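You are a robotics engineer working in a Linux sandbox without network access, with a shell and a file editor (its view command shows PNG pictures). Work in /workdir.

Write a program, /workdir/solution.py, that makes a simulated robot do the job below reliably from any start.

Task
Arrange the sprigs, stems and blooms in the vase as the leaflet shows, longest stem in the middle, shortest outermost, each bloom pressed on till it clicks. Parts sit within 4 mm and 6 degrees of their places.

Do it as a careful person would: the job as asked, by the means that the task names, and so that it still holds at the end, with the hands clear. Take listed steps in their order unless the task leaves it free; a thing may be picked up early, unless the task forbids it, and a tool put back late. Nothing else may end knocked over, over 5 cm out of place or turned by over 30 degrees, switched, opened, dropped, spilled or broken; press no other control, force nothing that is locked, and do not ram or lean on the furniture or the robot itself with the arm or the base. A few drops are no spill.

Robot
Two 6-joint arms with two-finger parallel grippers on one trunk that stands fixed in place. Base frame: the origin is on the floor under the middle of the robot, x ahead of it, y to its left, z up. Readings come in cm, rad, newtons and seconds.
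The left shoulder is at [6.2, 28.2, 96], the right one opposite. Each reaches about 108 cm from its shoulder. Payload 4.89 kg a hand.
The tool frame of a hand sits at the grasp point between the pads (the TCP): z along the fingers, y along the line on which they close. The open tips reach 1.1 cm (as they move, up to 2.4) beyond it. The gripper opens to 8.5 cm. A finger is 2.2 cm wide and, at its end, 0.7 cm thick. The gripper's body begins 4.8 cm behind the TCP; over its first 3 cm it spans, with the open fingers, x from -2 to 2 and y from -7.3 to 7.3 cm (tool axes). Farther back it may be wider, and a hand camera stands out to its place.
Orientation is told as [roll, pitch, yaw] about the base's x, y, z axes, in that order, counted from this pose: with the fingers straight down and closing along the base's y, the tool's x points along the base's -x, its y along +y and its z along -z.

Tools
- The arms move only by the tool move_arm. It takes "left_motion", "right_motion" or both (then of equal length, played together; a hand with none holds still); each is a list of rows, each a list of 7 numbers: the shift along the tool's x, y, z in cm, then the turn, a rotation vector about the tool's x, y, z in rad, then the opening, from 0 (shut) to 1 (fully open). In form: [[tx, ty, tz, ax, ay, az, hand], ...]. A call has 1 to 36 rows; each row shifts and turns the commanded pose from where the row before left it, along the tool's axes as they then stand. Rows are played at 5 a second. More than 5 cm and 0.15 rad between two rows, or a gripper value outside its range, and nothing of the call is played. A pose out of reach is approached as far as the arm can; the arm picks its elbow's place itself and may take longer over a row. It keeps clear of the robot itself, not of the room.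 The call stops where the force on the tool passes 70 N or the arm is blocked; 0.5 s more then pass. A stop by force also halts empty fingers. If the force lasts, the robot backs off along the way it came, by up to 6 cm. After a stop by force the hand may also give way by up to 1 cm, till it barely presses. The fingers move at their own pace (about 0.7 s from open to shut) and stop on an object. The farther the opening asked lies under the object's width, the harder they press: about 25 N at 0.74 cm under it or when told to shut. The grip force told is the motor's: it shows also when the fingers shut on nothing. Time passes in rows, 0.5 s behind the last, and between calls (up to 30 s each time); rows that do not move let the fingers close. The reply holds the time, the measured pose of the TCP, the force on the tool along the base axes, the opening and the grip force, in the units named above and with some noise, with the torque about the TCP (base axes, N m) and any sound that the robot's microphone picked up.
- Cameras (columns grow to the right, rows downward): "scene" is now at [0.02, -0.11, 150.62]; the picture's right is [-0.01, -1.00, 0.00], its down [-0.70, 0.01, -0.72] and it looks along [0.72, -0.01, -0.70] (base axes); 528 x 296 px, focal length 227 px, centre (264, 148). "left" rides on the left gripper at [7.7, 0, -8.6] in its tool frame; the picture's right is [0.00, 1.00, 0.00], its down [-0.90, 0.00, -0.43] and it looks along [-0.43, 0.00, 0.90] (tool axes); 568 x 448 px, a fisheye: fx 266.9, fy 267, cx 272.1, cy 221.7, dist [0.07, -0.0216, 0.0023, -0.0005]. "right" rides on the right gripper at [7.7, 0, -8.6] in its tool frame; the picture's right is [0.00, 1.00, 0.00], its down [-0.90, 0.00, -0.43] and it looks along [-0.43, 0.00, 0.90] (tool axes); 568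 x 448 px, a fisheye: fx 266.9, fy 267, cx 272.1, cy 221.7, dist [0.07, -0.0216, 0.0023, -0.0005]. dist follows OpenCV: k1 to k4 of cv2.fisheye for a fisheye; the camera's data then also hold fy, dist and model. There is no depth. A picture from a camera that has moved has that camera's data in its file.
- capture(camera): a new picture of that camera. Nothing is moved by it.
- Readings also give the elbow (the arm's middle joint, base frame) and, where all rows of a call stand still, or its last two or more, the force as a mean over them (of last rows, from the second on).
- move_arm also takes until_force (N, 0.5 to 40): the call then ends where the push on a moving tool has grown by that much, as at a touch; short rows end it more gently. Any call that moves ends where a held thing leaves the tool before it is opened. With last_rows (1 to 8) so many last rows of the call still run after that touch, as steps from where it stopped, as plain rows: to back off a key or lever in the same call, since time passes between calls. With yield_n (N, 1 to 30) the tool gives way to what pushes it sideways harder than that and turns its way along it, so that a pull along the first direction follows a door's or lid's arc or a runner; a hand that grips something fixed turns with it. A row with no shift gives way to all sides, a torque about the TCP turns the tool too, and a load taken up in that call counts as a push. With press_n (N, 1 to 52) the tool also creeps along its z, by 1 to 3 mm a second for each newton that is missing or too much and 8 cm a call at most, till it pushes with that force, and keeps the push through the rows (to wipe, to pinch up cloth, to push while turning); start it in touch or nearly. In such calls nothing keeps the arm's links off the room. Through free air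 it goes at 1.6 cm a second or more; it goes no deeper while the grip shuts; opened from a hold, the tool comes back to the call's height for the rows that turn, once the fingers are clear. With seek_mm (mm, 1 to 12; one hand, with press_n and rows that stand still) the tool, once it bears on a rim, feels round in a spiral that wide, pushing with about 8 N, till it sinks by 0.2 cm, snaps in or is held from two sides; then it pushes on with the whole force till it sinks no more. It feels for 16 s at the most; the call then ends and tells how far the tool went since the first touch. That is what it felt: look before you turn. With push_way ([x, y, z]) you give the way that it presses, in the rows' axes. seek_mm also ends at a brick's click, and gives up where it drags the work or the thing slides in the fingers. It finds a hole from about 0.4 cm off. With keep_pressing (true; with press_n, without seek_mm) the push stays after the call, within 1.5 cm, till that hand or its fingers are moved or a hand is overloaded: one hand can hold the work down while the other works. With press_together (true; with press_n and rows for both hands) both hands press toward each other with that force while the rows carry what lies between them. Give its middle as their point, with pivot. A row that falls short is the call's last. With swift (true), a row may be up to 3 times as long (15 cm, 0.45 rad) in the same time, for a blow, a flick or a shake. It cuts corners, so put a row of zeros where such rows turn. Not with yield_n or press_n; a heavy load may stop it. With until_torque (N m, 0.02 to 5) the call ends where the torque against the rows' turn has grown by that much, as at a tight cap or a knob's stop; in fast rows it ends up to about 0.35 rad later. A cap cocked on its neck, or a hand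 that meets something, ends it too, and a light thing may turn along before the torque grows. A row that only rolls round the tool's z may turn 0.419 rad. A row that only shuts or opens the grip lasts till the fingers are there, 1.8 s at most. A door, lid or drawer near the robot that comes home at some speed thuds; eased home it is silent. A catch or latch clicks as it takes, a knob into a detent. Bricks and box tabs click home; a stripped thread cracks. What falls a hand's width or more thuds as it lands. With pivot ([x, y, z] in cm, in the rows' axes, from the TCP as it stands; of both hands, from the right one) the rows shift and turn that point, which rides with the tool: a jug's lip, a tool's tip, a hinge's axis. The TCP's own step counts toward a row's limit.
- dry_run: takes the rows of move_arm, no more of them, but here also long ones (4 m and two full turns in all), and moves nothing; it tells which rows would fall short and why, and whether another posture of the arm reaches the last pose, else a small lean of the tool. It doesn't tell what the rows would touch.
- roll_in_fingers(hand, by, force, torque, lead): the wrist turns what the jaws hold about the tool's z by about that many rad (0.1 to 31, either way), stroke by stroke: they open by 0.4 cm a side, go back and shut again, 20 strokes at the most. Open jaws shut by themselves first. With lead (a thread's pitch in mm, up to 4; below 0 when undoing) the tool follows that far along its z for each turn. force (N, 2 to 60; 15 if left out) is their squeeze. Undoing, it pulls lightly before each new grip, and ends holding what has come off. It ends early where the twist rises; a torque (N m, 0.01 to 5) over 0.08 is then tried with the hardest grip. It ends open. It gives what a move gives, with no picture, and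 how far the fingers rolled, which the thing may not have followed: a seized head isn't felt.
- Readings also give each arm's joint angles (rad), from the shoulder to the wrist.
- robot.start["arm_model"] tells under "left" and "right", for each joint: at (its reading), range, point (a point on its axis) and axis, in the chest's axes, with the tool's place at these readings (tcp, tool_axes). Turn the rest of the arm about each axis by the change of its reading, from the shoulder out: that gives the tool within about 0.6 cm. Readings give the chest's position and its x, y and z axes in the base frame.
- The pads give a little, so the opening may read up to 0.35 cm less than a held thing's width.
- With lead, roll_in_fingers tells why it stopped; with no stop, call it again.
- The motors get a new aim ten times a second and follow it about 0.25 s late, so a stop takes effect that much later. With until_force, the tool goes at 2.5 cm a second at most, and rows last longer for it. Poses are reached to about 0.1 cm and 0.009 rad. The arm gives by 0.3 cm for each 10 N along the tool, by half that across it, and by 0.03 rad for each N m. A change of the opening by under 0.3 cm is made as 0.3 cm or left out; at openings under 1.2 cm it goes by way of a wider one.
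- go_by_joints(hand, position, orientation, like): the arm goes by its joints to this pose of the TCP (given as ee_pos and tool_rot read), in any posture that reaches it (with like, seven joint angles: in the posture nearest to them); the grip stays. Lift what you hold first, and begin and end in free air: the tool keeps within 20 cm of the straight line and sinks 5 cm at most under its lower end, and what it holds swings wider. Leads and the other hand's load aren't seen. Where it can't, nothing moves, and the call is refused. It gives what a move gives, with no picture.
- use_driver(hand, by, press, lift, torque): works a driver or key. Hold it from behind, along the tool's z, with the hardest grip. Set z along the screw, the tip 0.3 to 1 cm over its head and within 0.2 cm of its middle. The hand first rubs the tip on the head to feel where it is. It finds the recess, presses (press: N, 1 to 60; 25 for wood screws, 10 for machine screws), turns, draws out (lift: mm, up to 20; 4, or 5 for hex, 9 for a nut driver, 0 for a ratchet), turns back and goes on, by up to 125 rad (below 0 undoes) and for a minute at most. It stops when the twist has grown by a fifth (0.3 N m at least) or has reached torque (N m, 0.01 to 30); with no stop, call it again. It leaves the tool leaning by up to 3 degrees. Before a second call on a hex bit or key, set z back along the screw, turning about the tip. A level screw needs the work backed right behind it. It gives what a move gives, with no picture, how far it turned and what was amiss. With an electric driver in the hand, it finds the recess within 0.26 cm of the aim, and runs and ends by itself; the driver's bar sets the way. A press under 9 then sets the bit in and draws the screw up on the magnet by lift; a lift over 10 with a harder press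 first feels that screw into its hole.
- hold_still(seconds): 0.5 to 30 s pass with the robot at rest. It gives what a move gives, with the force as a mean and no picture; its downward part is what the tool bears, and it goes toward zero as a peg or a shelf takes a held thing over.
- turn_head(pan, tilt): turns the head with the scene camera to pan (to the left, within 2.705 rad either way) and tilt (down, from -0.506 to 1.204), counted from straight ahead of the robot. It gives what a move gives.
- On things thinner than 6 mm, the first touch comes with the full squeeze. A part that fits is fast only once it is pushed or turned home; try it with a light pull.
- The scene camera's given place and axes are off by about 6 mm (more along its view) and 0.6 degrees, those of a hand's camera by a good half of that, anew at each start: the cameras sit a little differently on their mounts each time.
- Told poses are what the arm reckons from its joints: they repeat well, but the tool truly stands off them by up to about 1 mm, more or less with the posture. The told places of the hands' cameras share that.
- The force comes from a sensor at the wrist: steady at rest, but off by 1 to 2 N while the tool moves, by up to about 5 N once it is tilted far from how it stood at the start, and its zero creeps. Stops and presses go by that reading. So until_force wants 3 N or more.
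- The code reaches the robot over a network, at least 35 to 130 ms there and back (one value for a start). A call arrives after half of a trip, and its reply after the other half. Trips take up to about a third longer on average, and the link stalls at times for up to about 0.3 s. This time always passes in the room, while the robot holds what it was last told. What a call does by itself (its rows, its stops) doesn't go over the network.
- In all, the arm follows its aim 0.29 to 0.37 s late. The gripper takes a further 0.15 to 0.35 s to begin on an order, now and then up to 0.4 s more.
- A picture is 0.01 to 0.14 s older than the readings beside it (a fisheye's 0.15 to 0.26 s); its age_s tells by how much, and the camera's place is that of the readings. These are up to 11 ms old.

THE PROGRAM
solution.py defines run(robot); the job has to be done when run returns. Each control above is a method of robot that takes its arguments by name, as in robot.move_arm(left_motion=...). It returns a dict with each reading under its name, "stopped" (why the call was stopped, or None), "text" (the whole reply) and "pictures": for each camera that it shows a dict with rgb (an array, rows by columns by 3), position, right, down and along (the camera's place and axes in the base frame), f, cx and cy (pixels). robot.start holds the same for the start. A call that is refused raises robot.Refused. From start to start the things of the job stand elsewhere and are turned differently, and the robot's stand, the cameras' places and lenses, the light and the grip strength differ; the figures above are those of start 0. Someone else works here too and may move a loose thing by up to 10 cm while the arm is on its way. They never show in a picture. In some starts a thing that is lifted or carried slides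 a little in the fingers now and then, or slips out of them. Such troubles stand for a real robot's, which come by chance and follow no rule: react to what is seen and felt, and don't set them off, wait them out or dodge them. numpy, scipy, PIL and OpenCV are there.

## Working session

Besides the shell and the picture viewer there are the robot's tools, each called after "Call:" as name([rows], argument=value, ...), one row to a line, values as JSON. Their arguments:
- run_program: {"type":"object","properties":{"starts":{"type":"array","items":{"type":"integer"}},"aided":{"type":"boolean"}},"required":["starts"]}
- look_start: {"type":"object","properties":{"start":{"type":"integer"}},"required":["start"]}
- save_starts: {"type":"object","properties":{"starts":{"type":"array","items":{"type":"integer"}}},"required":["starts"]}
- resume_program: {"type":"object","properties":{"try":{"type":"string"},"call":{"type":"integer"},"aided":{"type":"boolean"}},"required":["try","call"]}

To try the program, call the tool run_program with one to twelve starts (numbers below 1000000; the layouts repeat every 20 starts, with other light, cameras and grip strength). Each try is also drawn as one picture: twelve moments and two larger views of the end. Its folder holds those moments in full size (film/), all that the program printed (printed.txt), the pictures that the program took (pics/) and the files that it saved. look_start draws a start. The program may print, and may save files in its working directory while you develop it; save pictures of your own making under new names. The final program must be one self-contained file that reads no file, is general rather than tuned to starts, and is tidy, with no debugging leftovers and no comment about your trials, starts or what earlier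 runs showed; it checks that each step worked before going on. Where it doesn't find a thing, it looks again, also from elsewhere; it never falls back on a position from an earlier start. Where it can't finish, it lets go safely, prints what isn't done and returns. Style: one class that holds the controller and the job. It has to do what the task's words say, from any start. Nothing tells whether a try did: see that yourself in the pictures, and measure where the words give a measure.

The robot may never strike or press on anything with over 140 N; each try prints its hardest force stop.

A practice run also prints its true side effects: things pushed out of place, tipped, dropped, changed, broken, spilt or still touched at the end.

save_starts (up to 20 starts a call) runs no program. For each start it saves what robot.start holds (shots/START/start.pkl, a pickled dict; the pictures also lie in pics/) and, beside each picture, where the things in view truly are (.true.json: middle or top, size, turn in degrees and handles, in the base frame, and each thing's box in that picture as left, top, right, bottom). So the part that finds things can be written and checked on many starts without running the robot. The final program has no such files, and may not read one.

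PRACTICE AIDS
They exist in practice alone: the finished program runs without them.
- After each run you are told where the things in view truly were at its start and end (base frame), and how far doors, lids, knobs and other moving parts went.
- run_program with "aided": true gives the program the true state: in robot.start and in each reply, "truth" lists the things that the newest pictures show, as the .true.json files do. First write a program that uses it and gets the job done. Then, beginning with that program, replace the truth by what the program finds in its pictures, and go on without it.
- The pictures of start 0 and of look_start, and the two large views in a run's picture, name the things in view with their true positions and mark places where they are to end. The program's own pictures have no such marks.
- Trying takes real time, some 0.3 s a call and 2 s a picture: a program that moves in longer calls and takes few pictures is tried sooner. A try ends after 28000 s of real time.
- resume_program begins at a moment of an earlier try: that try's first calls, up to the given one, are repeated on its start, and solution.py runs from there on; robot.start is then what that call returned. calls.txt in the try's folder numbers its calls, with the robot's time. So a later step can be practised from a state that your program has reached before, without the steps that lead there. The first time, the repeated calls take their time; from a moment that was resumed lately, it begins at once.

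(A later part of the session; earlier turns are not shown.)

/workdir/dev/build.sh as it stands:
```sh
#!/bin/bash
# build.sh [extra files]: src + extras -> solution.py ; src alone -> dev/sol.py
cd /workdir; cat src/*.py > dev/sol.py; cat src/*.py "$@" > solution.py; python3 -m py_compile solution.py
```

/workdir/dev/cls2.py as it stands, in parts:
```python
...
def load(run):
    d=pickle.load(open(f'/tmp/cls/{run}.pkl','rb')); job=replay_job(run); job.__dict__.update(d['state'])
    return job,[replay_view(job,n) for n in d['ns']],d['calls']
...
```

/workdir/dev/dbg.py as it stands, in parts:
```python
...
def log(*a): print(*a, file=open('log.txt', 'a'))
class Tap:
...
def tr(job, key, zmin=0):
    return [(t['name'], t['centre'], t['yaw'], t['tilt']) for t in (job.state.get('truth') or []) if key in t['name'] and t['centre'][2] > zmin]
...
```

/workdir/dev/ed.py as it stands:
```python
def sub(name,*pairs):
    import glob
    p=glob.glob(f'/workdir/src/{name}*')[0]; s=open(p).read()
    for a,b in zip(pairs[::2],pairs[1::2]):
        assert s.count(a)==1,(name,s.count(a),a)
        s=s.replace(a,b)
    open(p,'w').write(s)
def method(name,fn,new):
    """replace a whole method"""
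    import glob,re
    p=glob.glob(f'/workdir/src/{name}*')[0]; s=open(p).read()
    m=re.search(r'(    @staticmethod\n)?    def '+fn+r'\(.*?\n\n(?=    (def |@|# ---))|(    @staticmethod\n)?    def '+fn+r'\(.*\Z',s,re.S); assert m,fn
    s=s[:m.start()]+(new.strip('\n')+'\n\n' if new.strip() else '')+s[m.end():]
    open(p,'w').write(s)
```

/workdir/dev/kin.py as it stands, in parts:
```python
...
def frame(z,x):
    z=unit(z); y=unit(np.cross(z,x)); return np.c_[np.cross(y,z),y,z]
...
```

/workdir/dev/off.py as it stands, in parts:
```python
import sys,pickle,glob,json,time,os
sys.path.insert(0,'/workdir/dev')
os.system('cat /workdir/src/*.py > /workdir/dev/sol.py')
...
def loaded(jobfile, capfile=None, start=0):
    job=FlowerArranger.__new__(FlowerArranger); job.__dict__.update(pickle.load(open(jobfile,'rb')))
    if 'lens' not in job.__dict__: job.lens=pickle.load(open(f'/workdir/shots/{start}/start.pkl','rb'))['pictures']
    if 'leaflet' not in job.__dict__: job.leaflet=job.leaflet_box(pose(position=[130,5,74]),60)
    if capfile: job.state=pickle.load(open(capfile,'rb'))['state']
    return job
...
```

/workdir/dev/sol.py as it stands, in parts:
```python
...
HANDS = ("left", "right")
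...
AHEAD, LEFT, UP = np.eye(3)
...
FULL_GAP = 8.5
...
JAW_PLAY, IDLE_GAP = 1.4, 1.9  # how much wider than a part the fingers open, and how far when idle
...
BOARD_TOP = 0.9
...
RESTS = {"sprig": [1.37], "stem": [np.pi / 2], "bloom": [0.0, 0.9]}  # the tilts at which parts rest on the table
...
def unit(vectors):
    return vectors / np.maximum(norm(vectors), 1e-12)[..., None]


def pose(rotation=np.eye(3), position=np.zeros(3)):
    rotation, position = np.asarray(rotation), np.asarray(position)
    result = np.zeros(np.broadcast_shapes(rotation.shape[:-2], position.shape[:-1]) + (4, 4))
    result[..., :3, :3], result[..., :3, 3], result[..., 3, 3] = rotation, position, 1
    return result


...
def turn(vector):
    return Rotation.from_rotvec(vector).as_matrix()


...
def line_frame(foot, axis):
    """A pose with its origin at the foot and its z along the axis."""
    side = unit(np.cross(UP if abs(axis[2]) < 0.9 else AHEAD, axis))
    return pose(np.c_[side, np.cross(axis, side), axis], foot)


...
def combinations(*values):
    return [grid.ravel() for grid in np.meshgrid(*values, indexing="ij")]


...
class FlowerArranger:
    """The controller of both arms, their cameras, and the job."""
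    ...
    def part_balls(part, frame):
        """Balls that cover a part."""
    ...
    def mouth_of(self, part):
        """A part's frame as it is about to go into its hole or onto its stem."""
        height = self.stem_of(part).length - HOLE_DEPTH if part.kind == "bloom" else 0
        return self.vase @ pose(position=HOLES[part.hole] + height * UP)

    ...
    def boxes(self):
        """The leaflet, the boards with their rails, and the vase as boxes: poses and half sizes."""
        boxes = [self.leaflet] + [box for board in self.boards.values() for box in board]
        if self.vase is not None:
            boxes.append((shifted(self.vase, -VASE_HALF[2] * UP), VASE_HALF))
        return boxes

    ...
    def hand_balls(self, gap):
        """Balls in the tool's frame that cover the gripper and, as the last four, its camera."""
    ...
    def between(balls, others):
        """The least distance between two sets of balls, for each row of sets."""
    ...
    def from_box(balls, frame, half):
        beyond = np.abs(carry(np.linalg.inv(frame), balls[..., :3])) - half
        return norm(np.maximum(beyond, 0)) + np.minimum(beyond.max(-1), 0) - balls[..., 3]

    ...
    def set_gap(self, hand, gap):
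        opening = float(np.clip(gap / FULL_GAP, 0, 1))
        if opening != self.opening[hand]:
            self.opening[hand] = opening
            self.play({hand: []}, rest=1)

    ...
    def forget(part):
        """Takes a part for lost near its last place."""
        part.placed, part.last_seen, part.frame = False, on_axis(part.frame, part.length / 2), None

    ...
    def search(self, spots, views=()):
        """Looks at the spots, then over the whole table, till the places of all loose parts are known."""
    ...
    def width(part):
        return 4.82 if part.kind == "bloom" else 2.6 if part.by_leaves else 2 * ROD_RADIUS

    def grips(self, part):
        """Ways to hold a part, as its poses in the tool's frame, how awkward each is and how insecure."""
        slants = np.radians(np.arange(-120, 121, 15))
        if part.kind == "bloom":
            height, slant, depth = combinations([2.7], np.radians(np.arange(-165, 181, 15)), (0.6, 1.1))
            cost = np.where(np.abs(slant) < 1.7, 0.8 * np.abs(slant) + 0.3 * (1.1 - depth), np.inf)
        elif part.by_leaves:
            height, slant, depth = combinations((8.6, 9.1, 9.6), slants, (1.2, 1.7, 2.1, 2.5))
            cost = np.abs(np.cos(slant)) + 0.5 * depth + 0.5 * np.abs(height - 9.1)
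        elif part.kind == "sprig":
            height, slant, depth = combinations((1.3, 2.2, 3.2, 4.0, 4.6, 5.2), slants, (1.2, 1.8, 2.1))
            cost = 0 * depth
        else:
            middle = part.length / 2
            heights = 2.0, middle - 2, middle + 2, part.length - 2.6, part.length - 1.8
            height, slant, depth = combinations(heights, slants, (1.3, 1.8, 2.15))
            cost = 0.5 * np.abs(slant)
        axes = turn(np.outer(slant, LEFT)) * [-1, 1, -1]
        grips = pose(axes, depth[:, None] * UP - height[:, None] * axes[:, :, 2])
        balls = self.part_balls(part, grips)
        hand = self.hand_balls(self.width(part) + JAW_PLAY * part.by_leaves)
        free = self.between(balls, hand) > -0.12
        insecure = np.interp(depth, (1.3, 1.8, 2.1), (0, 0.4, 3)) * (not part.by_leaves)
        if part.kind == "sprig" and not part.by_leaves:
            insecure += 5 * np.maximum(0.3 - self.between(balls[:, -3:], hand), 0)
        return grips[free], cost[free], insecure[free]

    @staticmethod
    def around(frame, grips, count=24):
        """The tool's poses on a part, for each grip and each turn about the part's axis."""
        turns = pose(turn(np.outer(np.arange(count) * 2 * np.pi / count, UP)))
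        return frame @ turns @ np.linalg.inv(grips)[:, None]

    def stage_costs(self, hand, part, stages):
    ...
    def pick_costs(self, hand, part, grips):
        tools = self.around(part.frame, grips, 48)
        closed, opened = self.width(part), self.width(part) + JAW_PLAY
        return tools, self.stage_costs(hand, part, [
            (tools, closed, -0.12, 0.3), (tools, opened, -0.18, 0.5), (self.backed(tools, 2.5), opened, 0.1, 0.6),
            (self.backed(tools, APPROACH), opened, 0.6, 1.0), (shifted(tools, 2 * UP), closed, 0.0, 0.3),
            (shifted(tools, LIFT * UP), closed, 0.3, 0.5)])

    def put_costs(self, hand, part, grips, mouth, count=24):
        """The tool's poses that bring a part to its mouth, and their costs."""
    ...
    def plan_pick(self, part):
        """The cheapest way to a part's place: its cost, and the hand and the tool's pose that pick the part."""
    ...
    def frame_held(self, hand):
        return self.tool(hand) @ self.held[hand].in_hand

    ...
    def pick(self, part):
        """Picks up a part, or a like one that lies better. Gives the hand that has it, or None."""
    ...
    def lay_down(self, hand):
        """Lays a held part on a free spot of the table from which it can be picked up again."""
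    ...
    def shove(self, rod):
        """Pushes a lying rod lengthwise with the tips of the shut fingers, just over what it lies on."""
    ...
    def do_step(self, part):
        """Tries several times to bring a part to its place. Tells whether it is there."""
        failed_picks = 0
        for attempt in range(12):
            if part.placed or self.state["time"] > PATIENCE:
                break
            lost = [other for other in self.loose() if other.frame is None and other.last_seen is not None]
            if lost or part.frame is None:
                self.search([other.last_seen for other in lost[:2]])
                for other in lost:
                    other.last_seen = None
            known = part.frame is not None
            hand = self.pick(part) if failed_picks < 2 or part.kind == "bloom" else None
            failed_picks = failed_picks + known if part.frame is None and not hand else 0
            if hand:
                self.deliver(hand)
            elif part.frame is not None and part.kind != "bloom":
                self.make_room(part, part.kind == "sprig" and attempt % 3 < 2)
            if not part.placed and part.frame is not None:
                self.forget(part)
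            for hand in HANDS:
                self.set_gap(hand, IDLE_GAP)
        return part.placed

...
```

```bash
cd /workdir && for s in 99 81 84 80 83 85 87 90 97 93 94; do echo "== $s"; dev/sm.sh 031_start$s | cut -c1-330; done
```

```text
== 99

43 sprig: P1.8r A2 in
67 sprig: P2.1r A2 in
90 sprig: P10.5r Hinf HO A2 in
121 short: P2.7l Hinf HO A2 in
152 short: P2.7l Hinf HO A2 in
185 pink: P0.6l A2 0.41 NOCLICK PUSH0.8 L0.43 n L0.11
240 red: P0.2l A2 0.55 L0.48 n L0.54 n L0.16
290 medium: P3.7l Hinf HO A2 in
322 medium: P3.2l Hinf HO A2 in F0.0
365 yellow: P0.3l A2 0.66 L0.28 n L0.30 n L0.43 n TIP L0.12
441 purple: P0.6l A2 0.52 L0.13
467 long: P4.0l Hinf HO A2 A4 in F0.0
514 orange: P0.6r A2 0.47 L0.14 | 544 pink L0.42 n L0.12 | 560 red L0.43 n L0.45 n L0.28 n L0.27 n L0.40 | 612 yellow L0.55 n L0.08 | 628 purple L0.03 | 632 orange L0.08 | 645 pink L0.11 | 649 red L0.40 n L0.11 | 664 yellow L0.64 n L0.09 | 680 purple L0.08 | 684 orange L0.02 | 697 pink L0.09 | 701 red L0.06 | 705 yellow L0.06 | 
== 81

50 sprig: P1.9r A2 in
73 sprig: P2.3r A2 in
93 sprig: P0.0l P2.3r LAY P9.4l A2 in
130 short: P2.7l Hinf HO A2 in
161 short: P3.0l Hinf HO A2 in
195 pink: P0.8r A2x A4 0.56 L0.40 n L0.42 n L0.13
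253 red: P1.2r A2x A4 0.55 L0.37 n L0.09
296 medium: P4.5l Hinf HO A2 in
330 medium: P4.3l Hinf HO A2 in
366 yellow: P0.3l A2 0.53 L0.37 n L0.04
404 purple: P1.1r A2 0.57 L0.08
434 long: P4.7l Hinf HO A2 A4 in
472 orange: P1.0l A2 0.49 L0.82 n L0.70 n L0.70 n L0.13 | 538 pink L0.62 n L0.31 n TIP L0.32 n TIP L0.25 | 592 red L0.10 | 596 yellow L0.21 | 601 purple L0.10 | 605 orange L0.81 n L0.76 n L0.13 | 647 pink L0.25 | 651 red L0.08 | 655 yellow L0.18 | 659 purple L0.09 | 663 orange L0.11
== 84

43 sprig: P1.9r A2 in
63 sprig: P1.9r A2 in
81 sprig: P10.6r Hinf HO A2 in
114 short: P2.5l Hinf HO A2 in
147 short: P2.6l Hinf HO A2 in
183 pink: P0.3r A2x A4 0.31 0.33 NOCLICK PUSH0.2 L0.36 n L0.04
246 red: P0.6l A2 -0.33 -0.31 -0.3 -0.31 -0.32 -0.31 -0.32 A2 -0.07 -0.09 -0.08 -0.08 -0.07 0.56 L0.04
333 medium: P2.6l LEFT@339 LOST@339 P2.7l Hinf HO A2 in F0.0
390 medium: P3.2l Hinf HO A2 in
420 yellow: P0.3l A2x A4 0.53 L0.74 n L0.10
464 purple: P0.7r A2 0.57 L0.07
491 long: P2.5l LEFT@499 LOST@499 P2.8l Hinf HO A2 in
537 orange: P0.5r A2 A2 0.46 L0.56 n L0.09 | 582 pink L0.09 | 586 red L0.10 | 590 yellow L0.74 n L0.71 n L0.67 n L0.12 | 628 purple L0.07 | 632 orange L0.25 | 645 pink L0.08 | 649 red L0.06 | 654 yellow L0.22 | 658 purple L0.01 | 663 orange L0.11
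== 80

43 sprig: P1.8r A2 in
63 sprig: P9.6l A2 in
86 sprig: P10.8r A2 Hinf Hinf Hinf Hinf LAY P5.6r A2 in
133 short: P2.6l A2 in
159 short: P2.6l Hinf HO A2 in
192 pink: P0.3r A2x A4 -0.05 -0.05 0.64 L0.34 n L0.27 n L0.17
253 red: P0.3r A2 0.55 L0.37 n L0.31 n L0.32 n L0.09
319 medium: P2.9l Hinf HO A2 in
351 medium: P3.0l Hinf HO A2 in F0.0
396 yellow: P0.3l A2 0.59 L0.48 n L0.38 n L0.07
442 purple: P0.3r A2 0.46 L0.45 n L0.07
484 long: P3.1l Hinf HO A2 in
516 orange: P2.7r Hinf HO A2 0.53 L0.56 n L0.58 n L0.61 n L0.06 | 596 pink L0.23 | 601 red L0.21 | 606 yellow L0.18 | 610 purple L0.08 | 614 orange L0.05
== 83

43 sprig: P1.9r A2 in
62 sprig: P3.8r Hinf HO A2 in
94 sprig: P0.0l P3.2r LAY P8.3l A2 in
135 short: P2.6l Hinf HO A2 in
167 short: P3.1l Hinf HO A2 in
200 pink: P0.5r A2 0.5 L0.16
225 red: P0.6l A2 0.72 L0.49 n L0.13
269 medium: P2.6l Hinf HO A2 in F0.0
310 medium: P3.3l LEFT@315 LOST@315 P3.4l Hinf HO A2 in
355 yellow: P0.3l A2 0.62 L0.14
382 purple: P1.1l A2 0.56 L0.66 n L0.10
422 long: P3.3l Hinf HO A2 in
454 orange: P0.6l A2 0.65 L0.62 n L0.13 | 495 pink L0.42 n TIP L0.09 | 518 red L0.08 | 522 yellow L0.17 | 526 purple L0.61 n TIP L0.26 n L0.06 | 560 orange L0.20 | 573 pink L0.05 | 577 red L0.06 | 581 yellow L0.13 | 585 purple L0.03 | 589 orange L0.21
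== 85

43 sprig: P1.7r A2 in
63 sprig: P7.7r Hinf HO A2 in
95 sprig: P5.5r A2 in
116 short: P2.7l Hinf HO A2 in
149 short: P2.4l Hinf HO A2 in
180 pink: P0.7r A2 0.51 L0.46 n L0.16
217 red: P1.0l A2 0.4 L0.47 n L0.03
258 medium: P2.9l Hinf HO A2 in
290 medium: P2.7l Hinf HO A2 in F0.0
330 yellow: P1.5l A2 0.15 -0.15 0.15 -0.16 -0.18 0.17 -0.18 A2 0.48 L0.52 n L0.17
403 purple: P0.2r A2 A2 A2 0.59 L0.14
441 long: P2.8l Hinf HO A2 in
475 orange: P1.4r A2 0.46 L0.59 n L0.13 | 514 pink L0.03 | 518 red L0.08 | 522 yellow L0.03 | 526 purple L0.08 | 530 orange L0.16
== 87

43 sprig: P1.8r A2 in
63 sprig: P1.9r A2 in
82 sprig: P1.8l A2 in
102 short: P2.7l A2 A2 in
132 short: P2.4l A2 A2 in
158 pink: P0.7r A2 0.59 L0.06
186 red: P0.3r A2 0.49 L0.50 n L0.09
227 medium: P2.9l A2 in
248 medium: P3.2l Hinf HO A2 in
283 yellow: P0.3l A2 0.62 L0.13
309 purple: P0.4r A2 0.58 L0.51 n L0.57 n L0.63 n L0.08
377 long: P3.2l A2 in
401 orange: P0.6l A2 0.01 0.03 0.6 L0.59 n L0.07 | 458 pink L0.11 | 462 red L0.10 | 466 yellow L0.23 | 470 purple L0.44 n L0.22 | 487 orange L0.05 | 500 pink L0.10 | 504 red L0.11 | 508 yellow L0.19 | 512 purple L0.27 | 516 orange L0.16
== 90

43 sprig: P1.8r A2 in
62 sprig: P2.9l A2 in
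84 sprig: P4.4l APART A2 -0.15 -0.02 -0.13 -0.12 -0.14 -0.15 in
143 short: P2.6l Hinf HO A2 in
176 short: P2.5l Hinf HO A2 in
208 pink: P0.6l A2 0.49 NOCLICK PUSH0.3 L0.38 n L0.21
257 red: P0.2l A2 0.52 L0.46 n L0.16
293 medium: P3.1l Hinf HO A2 in
328 medium: P2.8l Hinf HO A2 in F0.0
369 yellow: P0.2l A2 0.49 L0.52 n L0.43 n L0.06
415 purple: P0.3r moved-purple@419 P0.6r A2x A4 0.49 L0.17
458 long: P3.0l Hinf HO A2 in F0.0
504 orange: P1.1l A2 A4 0.48 L0.80 n L0.16 | 548 pink L0.19 | 552 red L0.09 | 556 yellow L0.18 | 561 purple L0.48 n L0.15 | 576 orange L0.21 | 589 pink L0.30 n L0.16 | 605 red L0.05 | 609 yellow L0.21 | 619 purple L0.54 n L0.26 | 635 orange L0.18 | 648 pink L0.19 | 652 red L0.14 | 656 yellow L0.21 | 660 purple L0.24 | 664 orange
== 97

43 sprig: P1.8r A2 in
63 sprig: P10.3r A2 in
83 sprig: P16.7l A2 in
104 short: P2.6l Hinf HO A2 in
136 short: P2.8l LEFT@142 LOST@142 P2.8l Hinf HO A2 in
181 pink: P0.6r A2x A4 0.5 L0.14
211 red: P0.6l A2 0.64 L0.36 n L0.35 n L0.04
262 medium: P4.1l Hinf HO A2 in
295 medium: P4.0l Hinf HO A2 in
329 yellow: P0.6l A2 0.05 0.04 0.07 0.06 -0.36 0.06 0.07 A2 0.62 L0.37 n L0.07
402 purple: P1.0l A2 0.6 L0.50 n L0.10
439 long: P4.6l Hinf HO A2 in
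476 orange: P1.0l A2 0.51 L0.51 n L0.10 | 520 pink L0.05 | 525 red L0.35 n L0.07 | 540 yellow L0.40 n L0.30 n TIP L0.36 n L0.29 n L0.59 | 599 purple L0.49 n TIP L0.45 n L0.48 n L0.48 n L0.54 | 659 orange L0.86 n L0.15 | 684 pink L0.15 | 689 red L0.33 n L0.36 n L0.21 | 715 yellow L0.57 n L0.51 n L0.34 n TIP L0.10 | 760 purple L0.
== 93

43 sprig: P1.8r A2 in
62 sprig: P1.9r A2 in
81 sprig: P4.4r A2 in
101 short: P2.4l LEFT@107 LOST@107 P2.4l Hinf HO A2 in
147 short: P2.3l Hinf HO A2 in
178 pink: P0.4r A2 0.5 L0.48 n L0.07
214 red: P0.3r A2 0.5 L0.08
240 medium: P2.8l LEFT@246 LOST@246 P2.9l Hinf HO A2 in
287 medium: P2.9l Hinf LEFT@294 LOST@294 P6.2l Hinf HO A2 in F0.0
353 yellow: P0.3r A2 0.55 L0.48 n L0.05
392 purple: P1.2r A2 0.58 L0.16
419 long: P2.8l Hinf HO A2 in
451 orange: P0.2l A2 -0.0 -0.01 -0.02 0.57 L0.54 n L0.36 n L0.41 n L0.08 | 525 pink L0.10 | 529 red L0.39 n TIP L0.10 | 553 yellow L0.06 | 558 purple L0.18 | 562 orange L0.28 | 575 pink L0.07 | 580 red L0.12 | 584 yellow L0.07 | 588 purple L0.16 | 592 orange L0.33 n L0.20 | 617 pink L0.08 | 626 red L0.33 n L0.63 n L0.41 n L0.19 
== 94

43 sprig: P1.9r A2 in
63 sprig: P2.7r A2 in
81 sprig: P13.0r Hinf HO Hinf HO LEFT@101 A2 in
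118 short: P2.7l Hinf HO A2 in
149 short: P2.4l Hinf HO A2 in
182 pink: P1.1r A2 A2 A2 0.49 L0.51 n L0.06
235 red: P0.3r A2 0.5 L0.39 n L0.00
276 medium: P3.2l Hinf HO A2 in
308 medium: P2.6l Hinf HO A2 in F0.0
349 yellow: P1.2r A2x A4 0.52 L0.08
381 purple: P0.6l A2 0.63 L0.15
408 long: P3.0l Hinf HO A2 in F0.0
447 orange: P0.6r A2 0.46 L0.84 n L0.02 | 493 pink L0.06 | 497 red L0.12 | 501 yellow L0.07 | 505 purple L0.09 | 509 orange L0.08
```

```bash
cd /workdir && cat > /tmp/b1.py <<'E'
import sys; sys.path.insert(0,'/workdir/dev')
from off import *
job=loaded('runs/031_start88/job449.pkl','runs/031_start88/c470.pkl')
p=job.parts[-1]; p.frame=line_frame(np.array([100.6,3.2,74.25]),unit(np.array([.11,-.74,.66])))
print('leaflet',job.leaflet[0][:3],job.leaflet[1])
b=job.part_balls(p,p.frame); print('from leaflet',job.from_box(b,*job.leaflet).min())
grips,awk,ins=job.grips(p); print(len(grips))
for hand in HANDS:
    put=job.put_costs(hand,p,grips,job.mouth_of(p))[1].min(1)
    tools,c=job.pick_costs(hand,p,grips)
    print(hand); 
    for g,a,u,cc,t in zip(grips,awk,put,c,tools):
        print('  slant',round(np.degrees(np.arctan2(g[0,2],-g[2,2]))),'awk',round(a,2),'put',round(u,2),'pick',round(cc.min(),2),np.isfinite(cc).sum(),t[cc.argmin()][:3,2] if np.isfinite(cc.min()) else '')
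E
python3 /tmp/b1.py
```

```text
leaflet [[  0.92  -0.19   0.34 119.95]
 [  0.18   0.98   0.07  16.1 ]
 [ -0.34   0.     0.94  84.54]] [ 9.  21.  14.3]
from leaflet 5.958480172913463
48
left
  slant 165 awk inf put inf pick inf 0 
  slant 165 awk inf put inf pick inf 0 
  slant 150 awk inf put inf pick inf 0 
  slant 150 awk inf put inf pick inf 0 
  slant 135 awk inf put inf pick inf 0 
  slant 135 awk inf put inf pick inf 0 
  slant 120 awk inf put inf pick inf 0 
  slant 120 awk inf put inf pick inf 0 
  slant 105 awk inf put inf pick inf 0 
  slant 105 awk inf put inf pick inf 0 
  slant 90 awk 1.41 put inf pick inf 0 
  slant 90 awk 1.26 put inf pick inf 0 
  slant 75 awk 1.2 put 1.22 pick inf 0 
  slant 75 awk 1.05 put 1.23 pick inf 0 
  slant 60 awk 0.99 put 1.05 pick inf 0 
  slant 60 awk 0.84 put 0.66 pick inf 0 
  slant 45 awk 0.78 put 0.87 pick inf 0 
  slant 45 awk 0.63 put 0.61 pick inf 0 
  slant 30 awk 0.57 put 0.68 pick inf 0 
  slant 30 awk 0.42 put 0.51 pick inf 0 
  slant 15 awk 0.36 put 0.58 pick inf 0 
  slant 15 awk 0.21 put 0.45 pick inf 0 
  slant 0 awk 0.15 put 0.16 pick inf 0 
  slant 0 awk 0.0 put 0.17 pick inf 0 
  slant -15 awk 0.36 put 0.17 pick inf 0 
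  slant -15 awk 0.21 put 0.17 pick inf 0 
  slant -30 awk 0.57 put 0.28 pick inf 0 
  slant -30 awk 0.42 put 0.28 pick inf 0 
  slant -45 awk 0.78 put 0.4 pick inf 0 
  slant -45 awk 0.63 put 0.4 pick inf 0 
  slant -60 awk 0.99 put 0.53 pick inf 0 
  slant -60 awk 0.84 put 0.52 pick inf 0 
  slant -75 awk 1.2 put 0.78 pick inf 0 
  slant -75 awk 1.05 put 0.78 pick inf 0 
  slant -90 awk 1.41 put 2.36 pick inf 0 
  slant -90 awk 1.26 put 1.63 pick inf 0 
  slant -105 awk inf put inf pick inf 0 
  slant -105 awk inf put inf pick inf 0 
  slant -120 awk inf put inf pick inf 0 
  slant -120 awk inf put inf pick inf 0 
  slant -135 awk inf put inf pick inf 0 
  slant -135 awk inf put inf pick inf 0 
  slant -150 awk inf put inf pick inf 0 
  slant -150 awk inf put inf pick inf 0 
  slant -165 awk inf put inf pick inf 0 
  slant -165 awk inf put inf pick inf 0 
  slant -180 awk inf put inf pick inf 0 
  slant -180 awk inf put inf pick inf 0 
right
  slant 165 awk inf put inf pick inf 0 
  slant 165 awk inf put inf pick inf 0 
  slant 150 awk inf put inf pick inf 0 
  slant 150 awk inf put inf pick inf 0 
  slant 135 awk inf put inf pick inf 0 
  slant 135 awk inf put inf pick inf 0 
  slant 120 awk inf put inf pick inf 0 
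  slant 120 awk inf put inf pick inf 0 
  slant 105 awk inf put inf pick inf 0 
  slant 105 awk inf put inf pick inf 0 
  slant 90 awk 1.41 put inf pick inf 0 
  slant 90 awk 1.26 put inf pick inf 0 
  slant 75 awk 1.2 put 1.32 pick inf 0 
  slant 75 awk 1.05 put 1.18 pick inf 0 
  slant 60 awk 0.99 put 0.98 pick inf 0 
  slant 60 awk 0.84 put 0.77 pick inf 0 
  slant 45 awk 0.78 put 0.82 pick inf 0 
  slant 45 awk 0.63 put 0.68 pick inf 0 
  slant 30 awk 0.57 put 0.68 pick inf 0 
  slant 30 awk 0.42 put 0.6 pick inf 0 
  slant 15 awk 0.36 put 2.11 pick inf 0 
  slant 15 awk 0.21 put 1.95 pick inf 0 
  slant 0 awk 0.15 put inf pick inf 0 
  slant 0 awk 0.0 put inf pick inf 0 
  slant -15 awk 0.36 put 1.66 pick inf 0 
  slant -15 awk 0.21 put 1.5 pick inf 0 
  slant -30 awk 0.57 put 0.27 pick inf 0 
  slant -30 awk 0.42 put 0.27 pick inf 0 
  slant -45 awk 0.78 put 0.4 pick inf 0 
  slant -45 awk 0.63 put 0.39 pick inf 0 
  slant -60 awk 0.99 put 0.51 pick inf 0 
  slant -60 awk 0.84 put 0.51 pick inf 0 
  slant -75 awk 1.2 put 0.62 pick inf 0 
  slant -75 awk 1.05 put 0.62 pick inf 0 
  slant -90 awk 1.41 put 1.07 pick inf 0 
  slant -90 awk 1.26 put 0.94 pick inf 0 
  slant -105 awk inf put inf pick inf 0 
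  slant -105 awk inf put inf pick inf 0 
  slant -120 awk inf put inf pick inf 0 
  slant -120 awk inf put inf pick inf 0 
  slant -135 awk inf put inf pick inf 0 
  slant -135 awk inf put inf pick inf 0 
  slant -150 awk inf put inf pick inf 0 
  slant -150 awk inf put inf pick inf 0 
  slant -165 awk inf put inf pick inf 0 
  slant -165 awk inf put inf pick inf 0 
  slant -180 awk inf put inf pick inf 0 
  slant -180 awk inf put inf pick inf 0 
```

```bash
cd /workdir && grep -n "by_leaves" src/*.py | cut -c1-200; python3 - <<'E'
import json
for s in range(0,20):
    T=[t for c in ('scene','left','right') for t in json.load(open(f'/workdir/shots/{s}/pics/000_{c}.true.json'))['things']]
    print(s,{t['name']:(t['centre'],t['size'],t['yaw']) for t in T if not any(k in t['name'] for k in('bloom','stem','sprig','vase'))})
E
```

```text
src/10_init.py:19:                                      upright=False, last_push=None, misses=[], by_leaves=False, grips=None,
src/70_plan.py:5:        return 4.82 if part.kind == "bloom" else 2.6 if part.by_leaves else 2 * ROD_RADIUS
src/70_plan.py:13:        elif part.by_leaves:
src/70_plan.py:27:        hand = self.hand_balls(self.width(part) + JAW_PLAY * part.by_leaves)
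src/70_plan.py:29:        insecure = np.interp(depth, (1.3, 1.8, 2.1), (0, 0.4, 3)) * (not part.by_leaves)
src/70_plan.py:30:        if part.kind == "sprig" and not part.by_leaves:
src/70_plan.py:139:            if not part.by_leaves:
src/80_job.py:5:        return (3.9 if part.kind == "bloom" else 0.17) < self.gap(hand) < self.width(part) + 0.45 + part.by_leaves
src/80_job.py:137:            laid = changed(part, frame=shifted(frames[index], -0.3 * UP), by_leaves=False)
src/80_job.py:189:    def make_room(self, rod, by_leaves):
src/80_job.py:191:        rod.by_leaves = by_leaves
src/80_job.py:192:        if by_leaves and (hand := self.pick(rod)):
src/80_job.py:194:        rod.by_leaves = False
0 {}
1 {}
2 {}
3 {}
4 {}
5 {}
6 {}
7 {}
8 {}
9 {}
10 {}
11 {}
12 {}
13 {}
14 {}
15 {}
16 {}
17 {}
18 {}
19 {}
```

```bash
cd /workdir && sed -i 's/by_leaves/roughly/g' src/*.py && cat > /tmp/e3.py <<'E'
import sys; sys.path.insert(0,'/workdir/dev')
from ed import *
method('70','grips','''
    def grips(self, part):
        """Ways to hold a part, as its poses in the tool's frame, how awkward each is and how insecure.

        A part that is only to be moved aside is held roughly: a sprig by its leaves, a bloom across any width.
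        """
        slants, twist = np.radians(np.arange(-120, 121, 15)), np.zeros(1)
        if part.kind == "bloom":
            twists = np.radians(np.arange(-80, 81, 20)) if part.roughly else twist
            height, slant, depth, twist = combinations([2.7], np.radians(np.arange(-165, 181, 15)), (0.6, 1.1), twists)
            cost = np.where(np.abs(slant) < 1.7, 0.8 * np.abs(slant) + 0.3 * (1.1 - depth), np.inf)
            cost = 2 * np.abs(np.sin(slant) * np.sin(twist)) + depth if part.roughly else cost
        elif part.roughly:
            height, slant, depth = combinations((8.6, 9.1, 9.6), slants, (1.2, 1.7, 2.1, 2.5))
            cost = np.abs(np.cos(slant)) + 0.5 * depth + 0.5 * np.abs(height - 9.1)
        elif part.kind == "sprig":
            height, slant, depth = combinations((1.3, 2.2, 3.2, 4.0, 4.6, 5.2), slants, (1.2, 1.8, 2.1))
            cost = 0 * depth
        else:
            middle = part.length / 2
            heights = 2.0, middle - 2, middle + 2, part.length - 2.6, part.length - 1.8
            height, slant, depth = combinations(heights, slants, (1.3, 1.8, 2.15))
            cost = 0.5 * np.abs(slant)
        axes = turn(np.outer(twist, UP)) @ turn(np.outer(slant, LEFT)) * [-1, 1, -1]
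        grips = pose(axes, depth[:, None] * UP - height[:, None] * axes[:, :, 2])
        balls = self.part_balls(part, grips)
        hand = self.hand_balls(self.width(part) + JAW_PLAY * part.roughly)
        free = self.between(balls, hand) > -0.12
        insecure = np.interp(depth, (1.3, 1.8, 2.1), (0, 0.4, 3)) * (not part.roughly)
        if part.kind == "sprig" and not part.roughly:
            insecure += 5 * np.maximum(0.3 - self.between(balls[:, -3:], hand), 0)
        return grips[free], cost[free], insecure[free]
''')
sub('80','''        return (3.9 if part.kind == "bloom" else 0.17) < self.gap(hand) < self.width(part) + 0.45 + part.roughly
''','''        least = 3.9 if part.kind == "bloom" and not part.roughly else 0.17
        return least < self.gap(hand) < self.width(part) + 0.45 + part.roughly
''','''            hand = self.pick(part) if failed_picks < 2 or part.kind == "bloom" else None
''','''            hand = self.pick(part) if failed_picks < 2 else None
''','''            elif part.frame is not None and part.kind != "bloom":
                self.make_room(part, part.kind == "sprig" and attempt % 3 < 2)
''','''            elif part.frame is not None:
                self.make_room(part, part.kind == "bloom" or (part.kind == "sprig" and attempt % 3 < 2))
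''')
method('80','make_room','''
    def make_room(self, part, roughly):
        """Moves a part to where the fingers can get at it: in a rough grip if there is one, else a rod by a push."""
        part.roughly = roughly
        if roughly and (hand := self.pick(part)):
            self.lay_down(hand)
        part.roughly = False
        if part.kind != "bloom" and part.frame is not None and abs(part.frame[2, 2]) < 0.35:
            self.shove(part)
''')
E
python3 /tmp/e3.py; cat > /tmp/b2.py <<'E'
import sys; sys.path.insert(0,'/workdir/dev')
from off import *
job=loaded(sys.argv[1],'runs/031_start88/c470.pkl')
for q in job.parts: q.roughly=False
p=job.parts[-1]; rng=np.random.default_rng(int(sys.argv[2]))
def test(frame):
    p.frame=frame; p.roughly=False; a=job.plan_pick(p)[0]; b=0
    if not np.isfinite(a): p.roughly=True; t=time.time(); b,h,T=job.plan_pick(p); p.roughly=False; return a,b,h,T[:3,2],T[:3,1],round(time.time()-t,1)
    return a,b
print(test(line_frame(np.array([100.6,3.2,74.25]),unit(np.array([.11,-.74,.66])))))
print(job.vase[:3,3],job.leaflet[0][:3,3])
res=[]; t0=time.time()
while time.time()-t0<250:
    tilt=rng.choice([.87,.87,.87,np.pi-.2]); az=rng.uniform(0,6.3)
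    f=pose(turn(az*UP)@turn(tilt*LEFT),[*rng.uniform([58,-45],[114,55]),0]); b=job.part_balls(p,f); f[2,3]=job.table-(b[:,2]-b[:,3]).min(); b=job.part_balls(p,f)
    for k in range(2):
        if min(job.from_box(b,*bx).min() for bx in job.boxes())<0: f[2,3]+=BOARD_TOP; b=job.part_balls(p,f)
    gap=min(job.from_box(b,*bx).min() for bx in job.boxes())
    if gap<-.02 or f[2,3]-job.table+(b[:,2]-b[:,3]).min()-f[2,3]>1: continue
    r=test(f); res.append((f[0,3],f[1,3],np.isfinite(r[0]),np.isfinite(r[1])))
    if not np.isfinite(r[1]): print('none',f[:3,3],f[:3,2],'vase',round(job.from_box(b,*job.boxes()[-1]).min(),1),'leaflet',round(job.from_box(b,*job.leaflet).min(),1))
res=np.array(res)
for a in range(58,114,7):
    m=(res[:,0]>a)&(res[:,0]<=a+7); print(a,m.sum(),res[m,2:].mean(0))
E
(OMP_NUM_THREADS=1 python3 /tmp/b2.py runs/031_start88/job449.pkl 1 > /tmp/b2a.txt 2>&1 &); sleep 2; OMP_NUM_THREADS=1 python3 /tmp/b2.py runs/031_start85/job475.pkl 2; sleep 8; cat /tmp/b2a.txt
```

```text
(np.float64(inf), np.float64(3.218010287983482), 'right', array([ 0.56,  0.38, -0.73]), array([-0.42,  0.9 ,  0.15]), 0.8)
[74.38  0.98 80.51] [116.77  -4.56  84.54]
none [112.18  23.31  77.9 ] [-0.13 -0.15 -0.98] vase 30.4 leaflet 4.1
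none [108.78  22.09  74.41] [0.76 0.02 0.64] vase 29.4 leaflet 3.4
none [112.2   49.39  74.41] [0.56 0.52 0.64] vase 51.1 leaflet 32.1
none [113.38  51.35  77.9 ] [-0.16 -0.12 -0.98] vase 50.7 leaflet 32.3
none [113.86 -41.27  74.41] [ 0.24 -0.73  0.64] vase 50.1 leaflet 15.5
58 27 [1. 1.]
65 24 [1. 1.]
72 10 [1. 1.]
79 7 [0.86 1.  ]
86 20 [0.9 1. ]
93 23 [1. 1.]
100 10 [0.7 1. ]
107 10 [0.1 0.5]
(np.float64(inf), np.float64(3.345184020734285), 'right', array([ 0.62,  0.51, -0.61]), array([ 0.59, -0.81, -0.08]), 0.9)
[82.43 11.28 80.53] [119.95  16.1   84.54]
none [108.1   -2.73  77.9 ] [-0.2   0.02 -0.98] vase 15.7 leaflet 0.2
none [96.62  5.04 77.9 ] [ 0.17 -0.1  -0.98] vase 3.1 leaflet 8.9
none [96.84  7.15 77.9 ] [-0.14 -0.14 -0.98] vase 2.1 leaflet 9.1
none [112.85 -25.26  74.41] [ 0.3  -0.7   0.64] vase 37.6 leaflet 18.2
none [113.57 -40.75  74.41] [ 0.75 -0.15  0.64] vase 50.6 leaflet 32.0
none [98.3  12.49 77.9 ] [-0.09 -0.18 -0.98] vase 2.9 leaflet 6.6
none [108.73  41.16  77.9 ] [-0.18 -0.08 -0.98] vase 28.9 leaflet 3.2
none [106.25  -1.74  77.9 ] [ 0.12  0.16 -0.98] vase 14.1 leaflet 1.0
none [109.86 -40.53  77.9 ] [-0.1  -0.17 -0.98] vase 48.0 leaflet 31.5
58 25 [1. 1.]
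65 37 [1. 1.]
72 20 [1. 1.]
79 15 [1. 1.]
86 9 [0.89 1.  ]
93 17 [0.53 0.82]
100 27 [0.81 0.96]
107 13 [0.46 0.62]
```

```bash
cd /workdir && cat dev/t4.py; sed -n 445,475p runs/031_start88/calls.txt | cut -c1-150
```

```text
def restore(tap, name):
    job = tap.job = FlowerArranger.__new__(FlowerArranger)
    job.__dict__.update(_pk.load(open(name, 'rb'))); job.robot, job.state = tap, tap.start
    for h in HANDS: job.opening[h] = 0.0 if job.state[h + '_grip_force'] > 10 else job.gap(h) / FULL_GAP
    return job
def run(robot):
    t0 = _tm.time(); tap = Tap(robot); job = restore(tap, '/workdir/runs/026_start61/job207.pkl')
    part = job.parts[4]; part.frame = None; part.last_seen = np.array([92., 28, 74.3])
    board = job.boards['stems'][0][0]
    def note(*a):
        job.state = tap.hold_still(seconds=.5)
        for t in job.state.get('truth') or []:
            if 'stem' in t['name'] and t['centre'][2] < 76.2 or 'cradle' in t['name'] or 'board' in t['name']:
                log('X', *a, t['name'], t['centre'], t['yaw'], t['tilt'], carry(np.linalg.inv(board), np.array(t['centre'], float)))
    shove = job.shove
    def shove2(rod): note('before'); shove(rod); note('after')
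    job.shove = shove2
    rounds = []
    def deliver(hand):
        """lays the stem against the board's edge again"""
        log('PICKED', job.gap(hand))
        rounds.append(1)
        if len(rounds) > 2: part.placed = True; return
        sign = (1, -1)[len(rounds) - 1]
        frame = line_frame(carry(board, np.array([-sign * part.length / 2, -14.6, 0.2])), sign * board[:3, 0])
        tools = job.around(frame, part.in_hand[None], 48)[0]
        costs = job.stage_costs(hand, part, [(shifted(tools, rise * UP), 1.9, 0.0, 0.4) for rise in (0, LIFT)])
        tool = tools[costs.argmin()]; log('X lay', costs.min())
        job.bring_to(hand, shifted(tool, LIFT * UP)); job.slide(hand, shifted(tool, -UP), 0.5, until_force=4)
        job.release(hand); job.withdraw(hand); note('laid')
        job.set_gap(hand, 8.5)
        axes = np.c_[board[:3, 1], board[:3, 0], -UP]
        tool = pose(axes, carry(board, np.array([0, -17.7, 0]))); tool[2, 3] = job.table + job.tip_reach(8.5) + 0.15
        job.bring_to(hand, shifted(tool, 6 * UP)); job.slide(hand, shifted(tool, -.5 * UP), .3, until_force=3.3)
        job.slide(hand, shifted(job.tool(hand), .1 * UP + 4.1 * board[:3, 1]), .15, until_force=3.3)
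        job.slide(hand, shifted(job.tool(hand), -1 * board[:3, 1]), .3); job.withdraw(hand); note('pushed')
    job.deliver = deliver
    job.do_step(part)
    print('real', round(_tm.time() - t0), 'sim', job.state['time'], len(rounds))
445 1094.6 s move_arm
446 1097.4 s move_arm
447 1097.4 s capture
448 1102.2 s move_arm
449 1102.3 s capture
450 1106.8 s move_arm
451 1109.9 s move_arm
452 1110.0 s capture
453 1113.0 s move_arm
454 1115.2 s move_arm
455 1116.8 s move_arm
456 1119.6 s move_arm
457 1121.1 s move_arm
458 1122.6 s move_arm
459 1124.9 s move_arm
460 1124.9 s capture
461 1128.6 s move_arm
462 1128.6 s capture
463 1132.2 s move_arm
464 1132.3 s capture
465 1139.3 s move_arm
466 1139.3 s capture
467 1142.5 s move_arm
468 1142.6 s capture
469 1146.9 s move_arm
470 1147.0 s capture
471 1158.8 s move_arm
472 1162.5 s move_arm
473 1162.6 s capture
474 1165.0 s move_arm
475 1165.1 s capture
```

```bash
cd /workdir && cat > dev/t5.py <<'E'

def restore(tap, name):
    job = tap.job = FlowerArranger.__new__(FlowerArranger)
    job.__dict__.update(_pk.load(open(name, 'rb'))); job.robot, job.state = tap, tap.start
    for h in HANDS: job.opening[h] = 0.0 if job.state[h + '_grip_force'] > 10 else job.gap(h) / FULL_GAP
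    for p in job.parts: p.roughly = False
    return job
def run(robot):
    t0 = _tm.time(); tap = Tap(robot); job = restore(tap, '/workdir/runs/031_start88/job449.pkl')
    part = job.parts[-1]; part.frame = None; part.last_seen = np.array([100., 2, 76])
    lay, deliver, grips, rounds = job.lay_down, job.deliver, job.grips, []
    def lay2(hand):
        log('X held', job.gap(hand), part.in_hand[:3, 2], job.frame_held(hand)[:3, 2], tr(job, 'orange')); lay(hand)
    job.lay_down = lay2
    RESTS['bloom'] = [0.9]
    job.deliver = lambda hand: (lay2(hand), setattr(part, 'placed', True))
    job.do_step(part)
    for low in (.25, .45, .65, .35, .55, .7):
        part.placed = False
        job.search([part.last_seen]); log('X found', low, part.frame is not None and part.frame[:3, 2:].T.ravel())
        if part.frame is None: continue
        def some(p):
            g, c, i = grips(p)
            keep = (np.abs(g[:, 1, 2]) > low) | (not p.roughly)
            return g[keep], c[keep], i[keep]
        job.grips = some; job.make_room(part, True); job.grips = grips
        if part.frame is not None: job.forget(part)
        for h in HANDS: job.set_gap(h, IDLE_GAP)
    job.deliver = deliver; job.do_step(part)
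    print('real', round(_tm.time() - t0), 'sim', job.state['time'], part.placed, part.clicked)
E
dev/build.sh dev/dbg.py dev/t5.py
```

```text
(no output)
```

Call:
resume_program(try="031_start88", call=470, aided=true)

```text
start 88: the program ran to its end; ended at 1672 s after 178 calls; force stops 0; side effects: none; picture: runs/032_start88/film.png
truly, at the start (base frame, cm): blue and white vase middle [82.4, 11.3, 77.2], turned -8.0 degrees; short flower stem middle [90.2, 30.8, 76.4], turned -82.0 degrees; medium flower stem middle [88.3, 44.2, 76.4], turned -82.0 degrees; long flower stem middle [89.6, 35.3, 76.4], turned -82.0 degrees; medium flower stem middle [90.9, 26.3, 76.4], turned -82.0 degrees; short flower stem middle [88.9, 39.7, 76.4], turned -82.0 degrees; leaf sprig middle [92.8, -2.9, 75.2], turned 110.0 degrees; leaf sprig middle [90.2, -18.0, 80.4], turned -152.0 degrees; leaf sprig middle [91.1, -25.8, 80.3], turned -127.0 degrees; pink bloom middle [82.4, -22.4, 76.8], turned -177.0 degrees; yellow bloom middle [79.6, -5.5, 75.9], turned 79.0 degrees; orange bloom middle [71.6, -28.9, 75.9], turned 31.0 degrees; purple bloom middle [82.6, -30.0, 76.8], turned -48.0 degrees; red bloom middle [75.2, -18.8, 76.8], turned -177.0 degrees; stem board middle [89.6, 35.3, 75.2], turned -82.0 degrees; bloom board middle [82.7, -18.4, 75.5], turned -87.0 degrees
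truly, at the end (base frame, cm): blue and white vase middle [82.4, 11.3, 77.2], turned -8.0 degrees; short flower stem middle [74.8, 14.2, 82.1], turned -107.0 degrees; medium flower stem middle [86.6, 12.5, 83.6], turned -147.0 degrees; long flower stem middle [82.6, 13.1, 85.1], turned -163.0 degrees; medium flower stem middle [78.5, 13.5, 83.6], turned -151.0 degrees; short flower stem middle [90.4, 11.9, 82.1], turned -107.0 degrees; leaf sprig middle [88.0, 8.7, 81.9], turned -83.0 degrees; leaf sprig middle [76.6, 10.3, 81.9], turned -151.0 degrees; leaf sprig middle [82.5, 9.5, 81.9], turned -141.0 degrees; pink bloom middle [74.7, 14.2, 88.9], turned -147.0 degrees; yellow bloom middle [78.3, 13.2, 91.9], turned 84.0 degrees; orange bloom middle [82.5, 13.0, 94.9], turned -91.0 degrees; purple bloom middle [86.7, 12.5, 91.9], turned -17.0 degrees; red bloom middle [90.2, 11.7, 88.9], turned -151.0 degrees; stem board middle [89.6, 35.3, 75.2], turned -82.0 degrees; flower leaflet middle [116.3, 14.5, 87.3], turned -79.0 degrees
real 1098 sim 1671.8 True True
```

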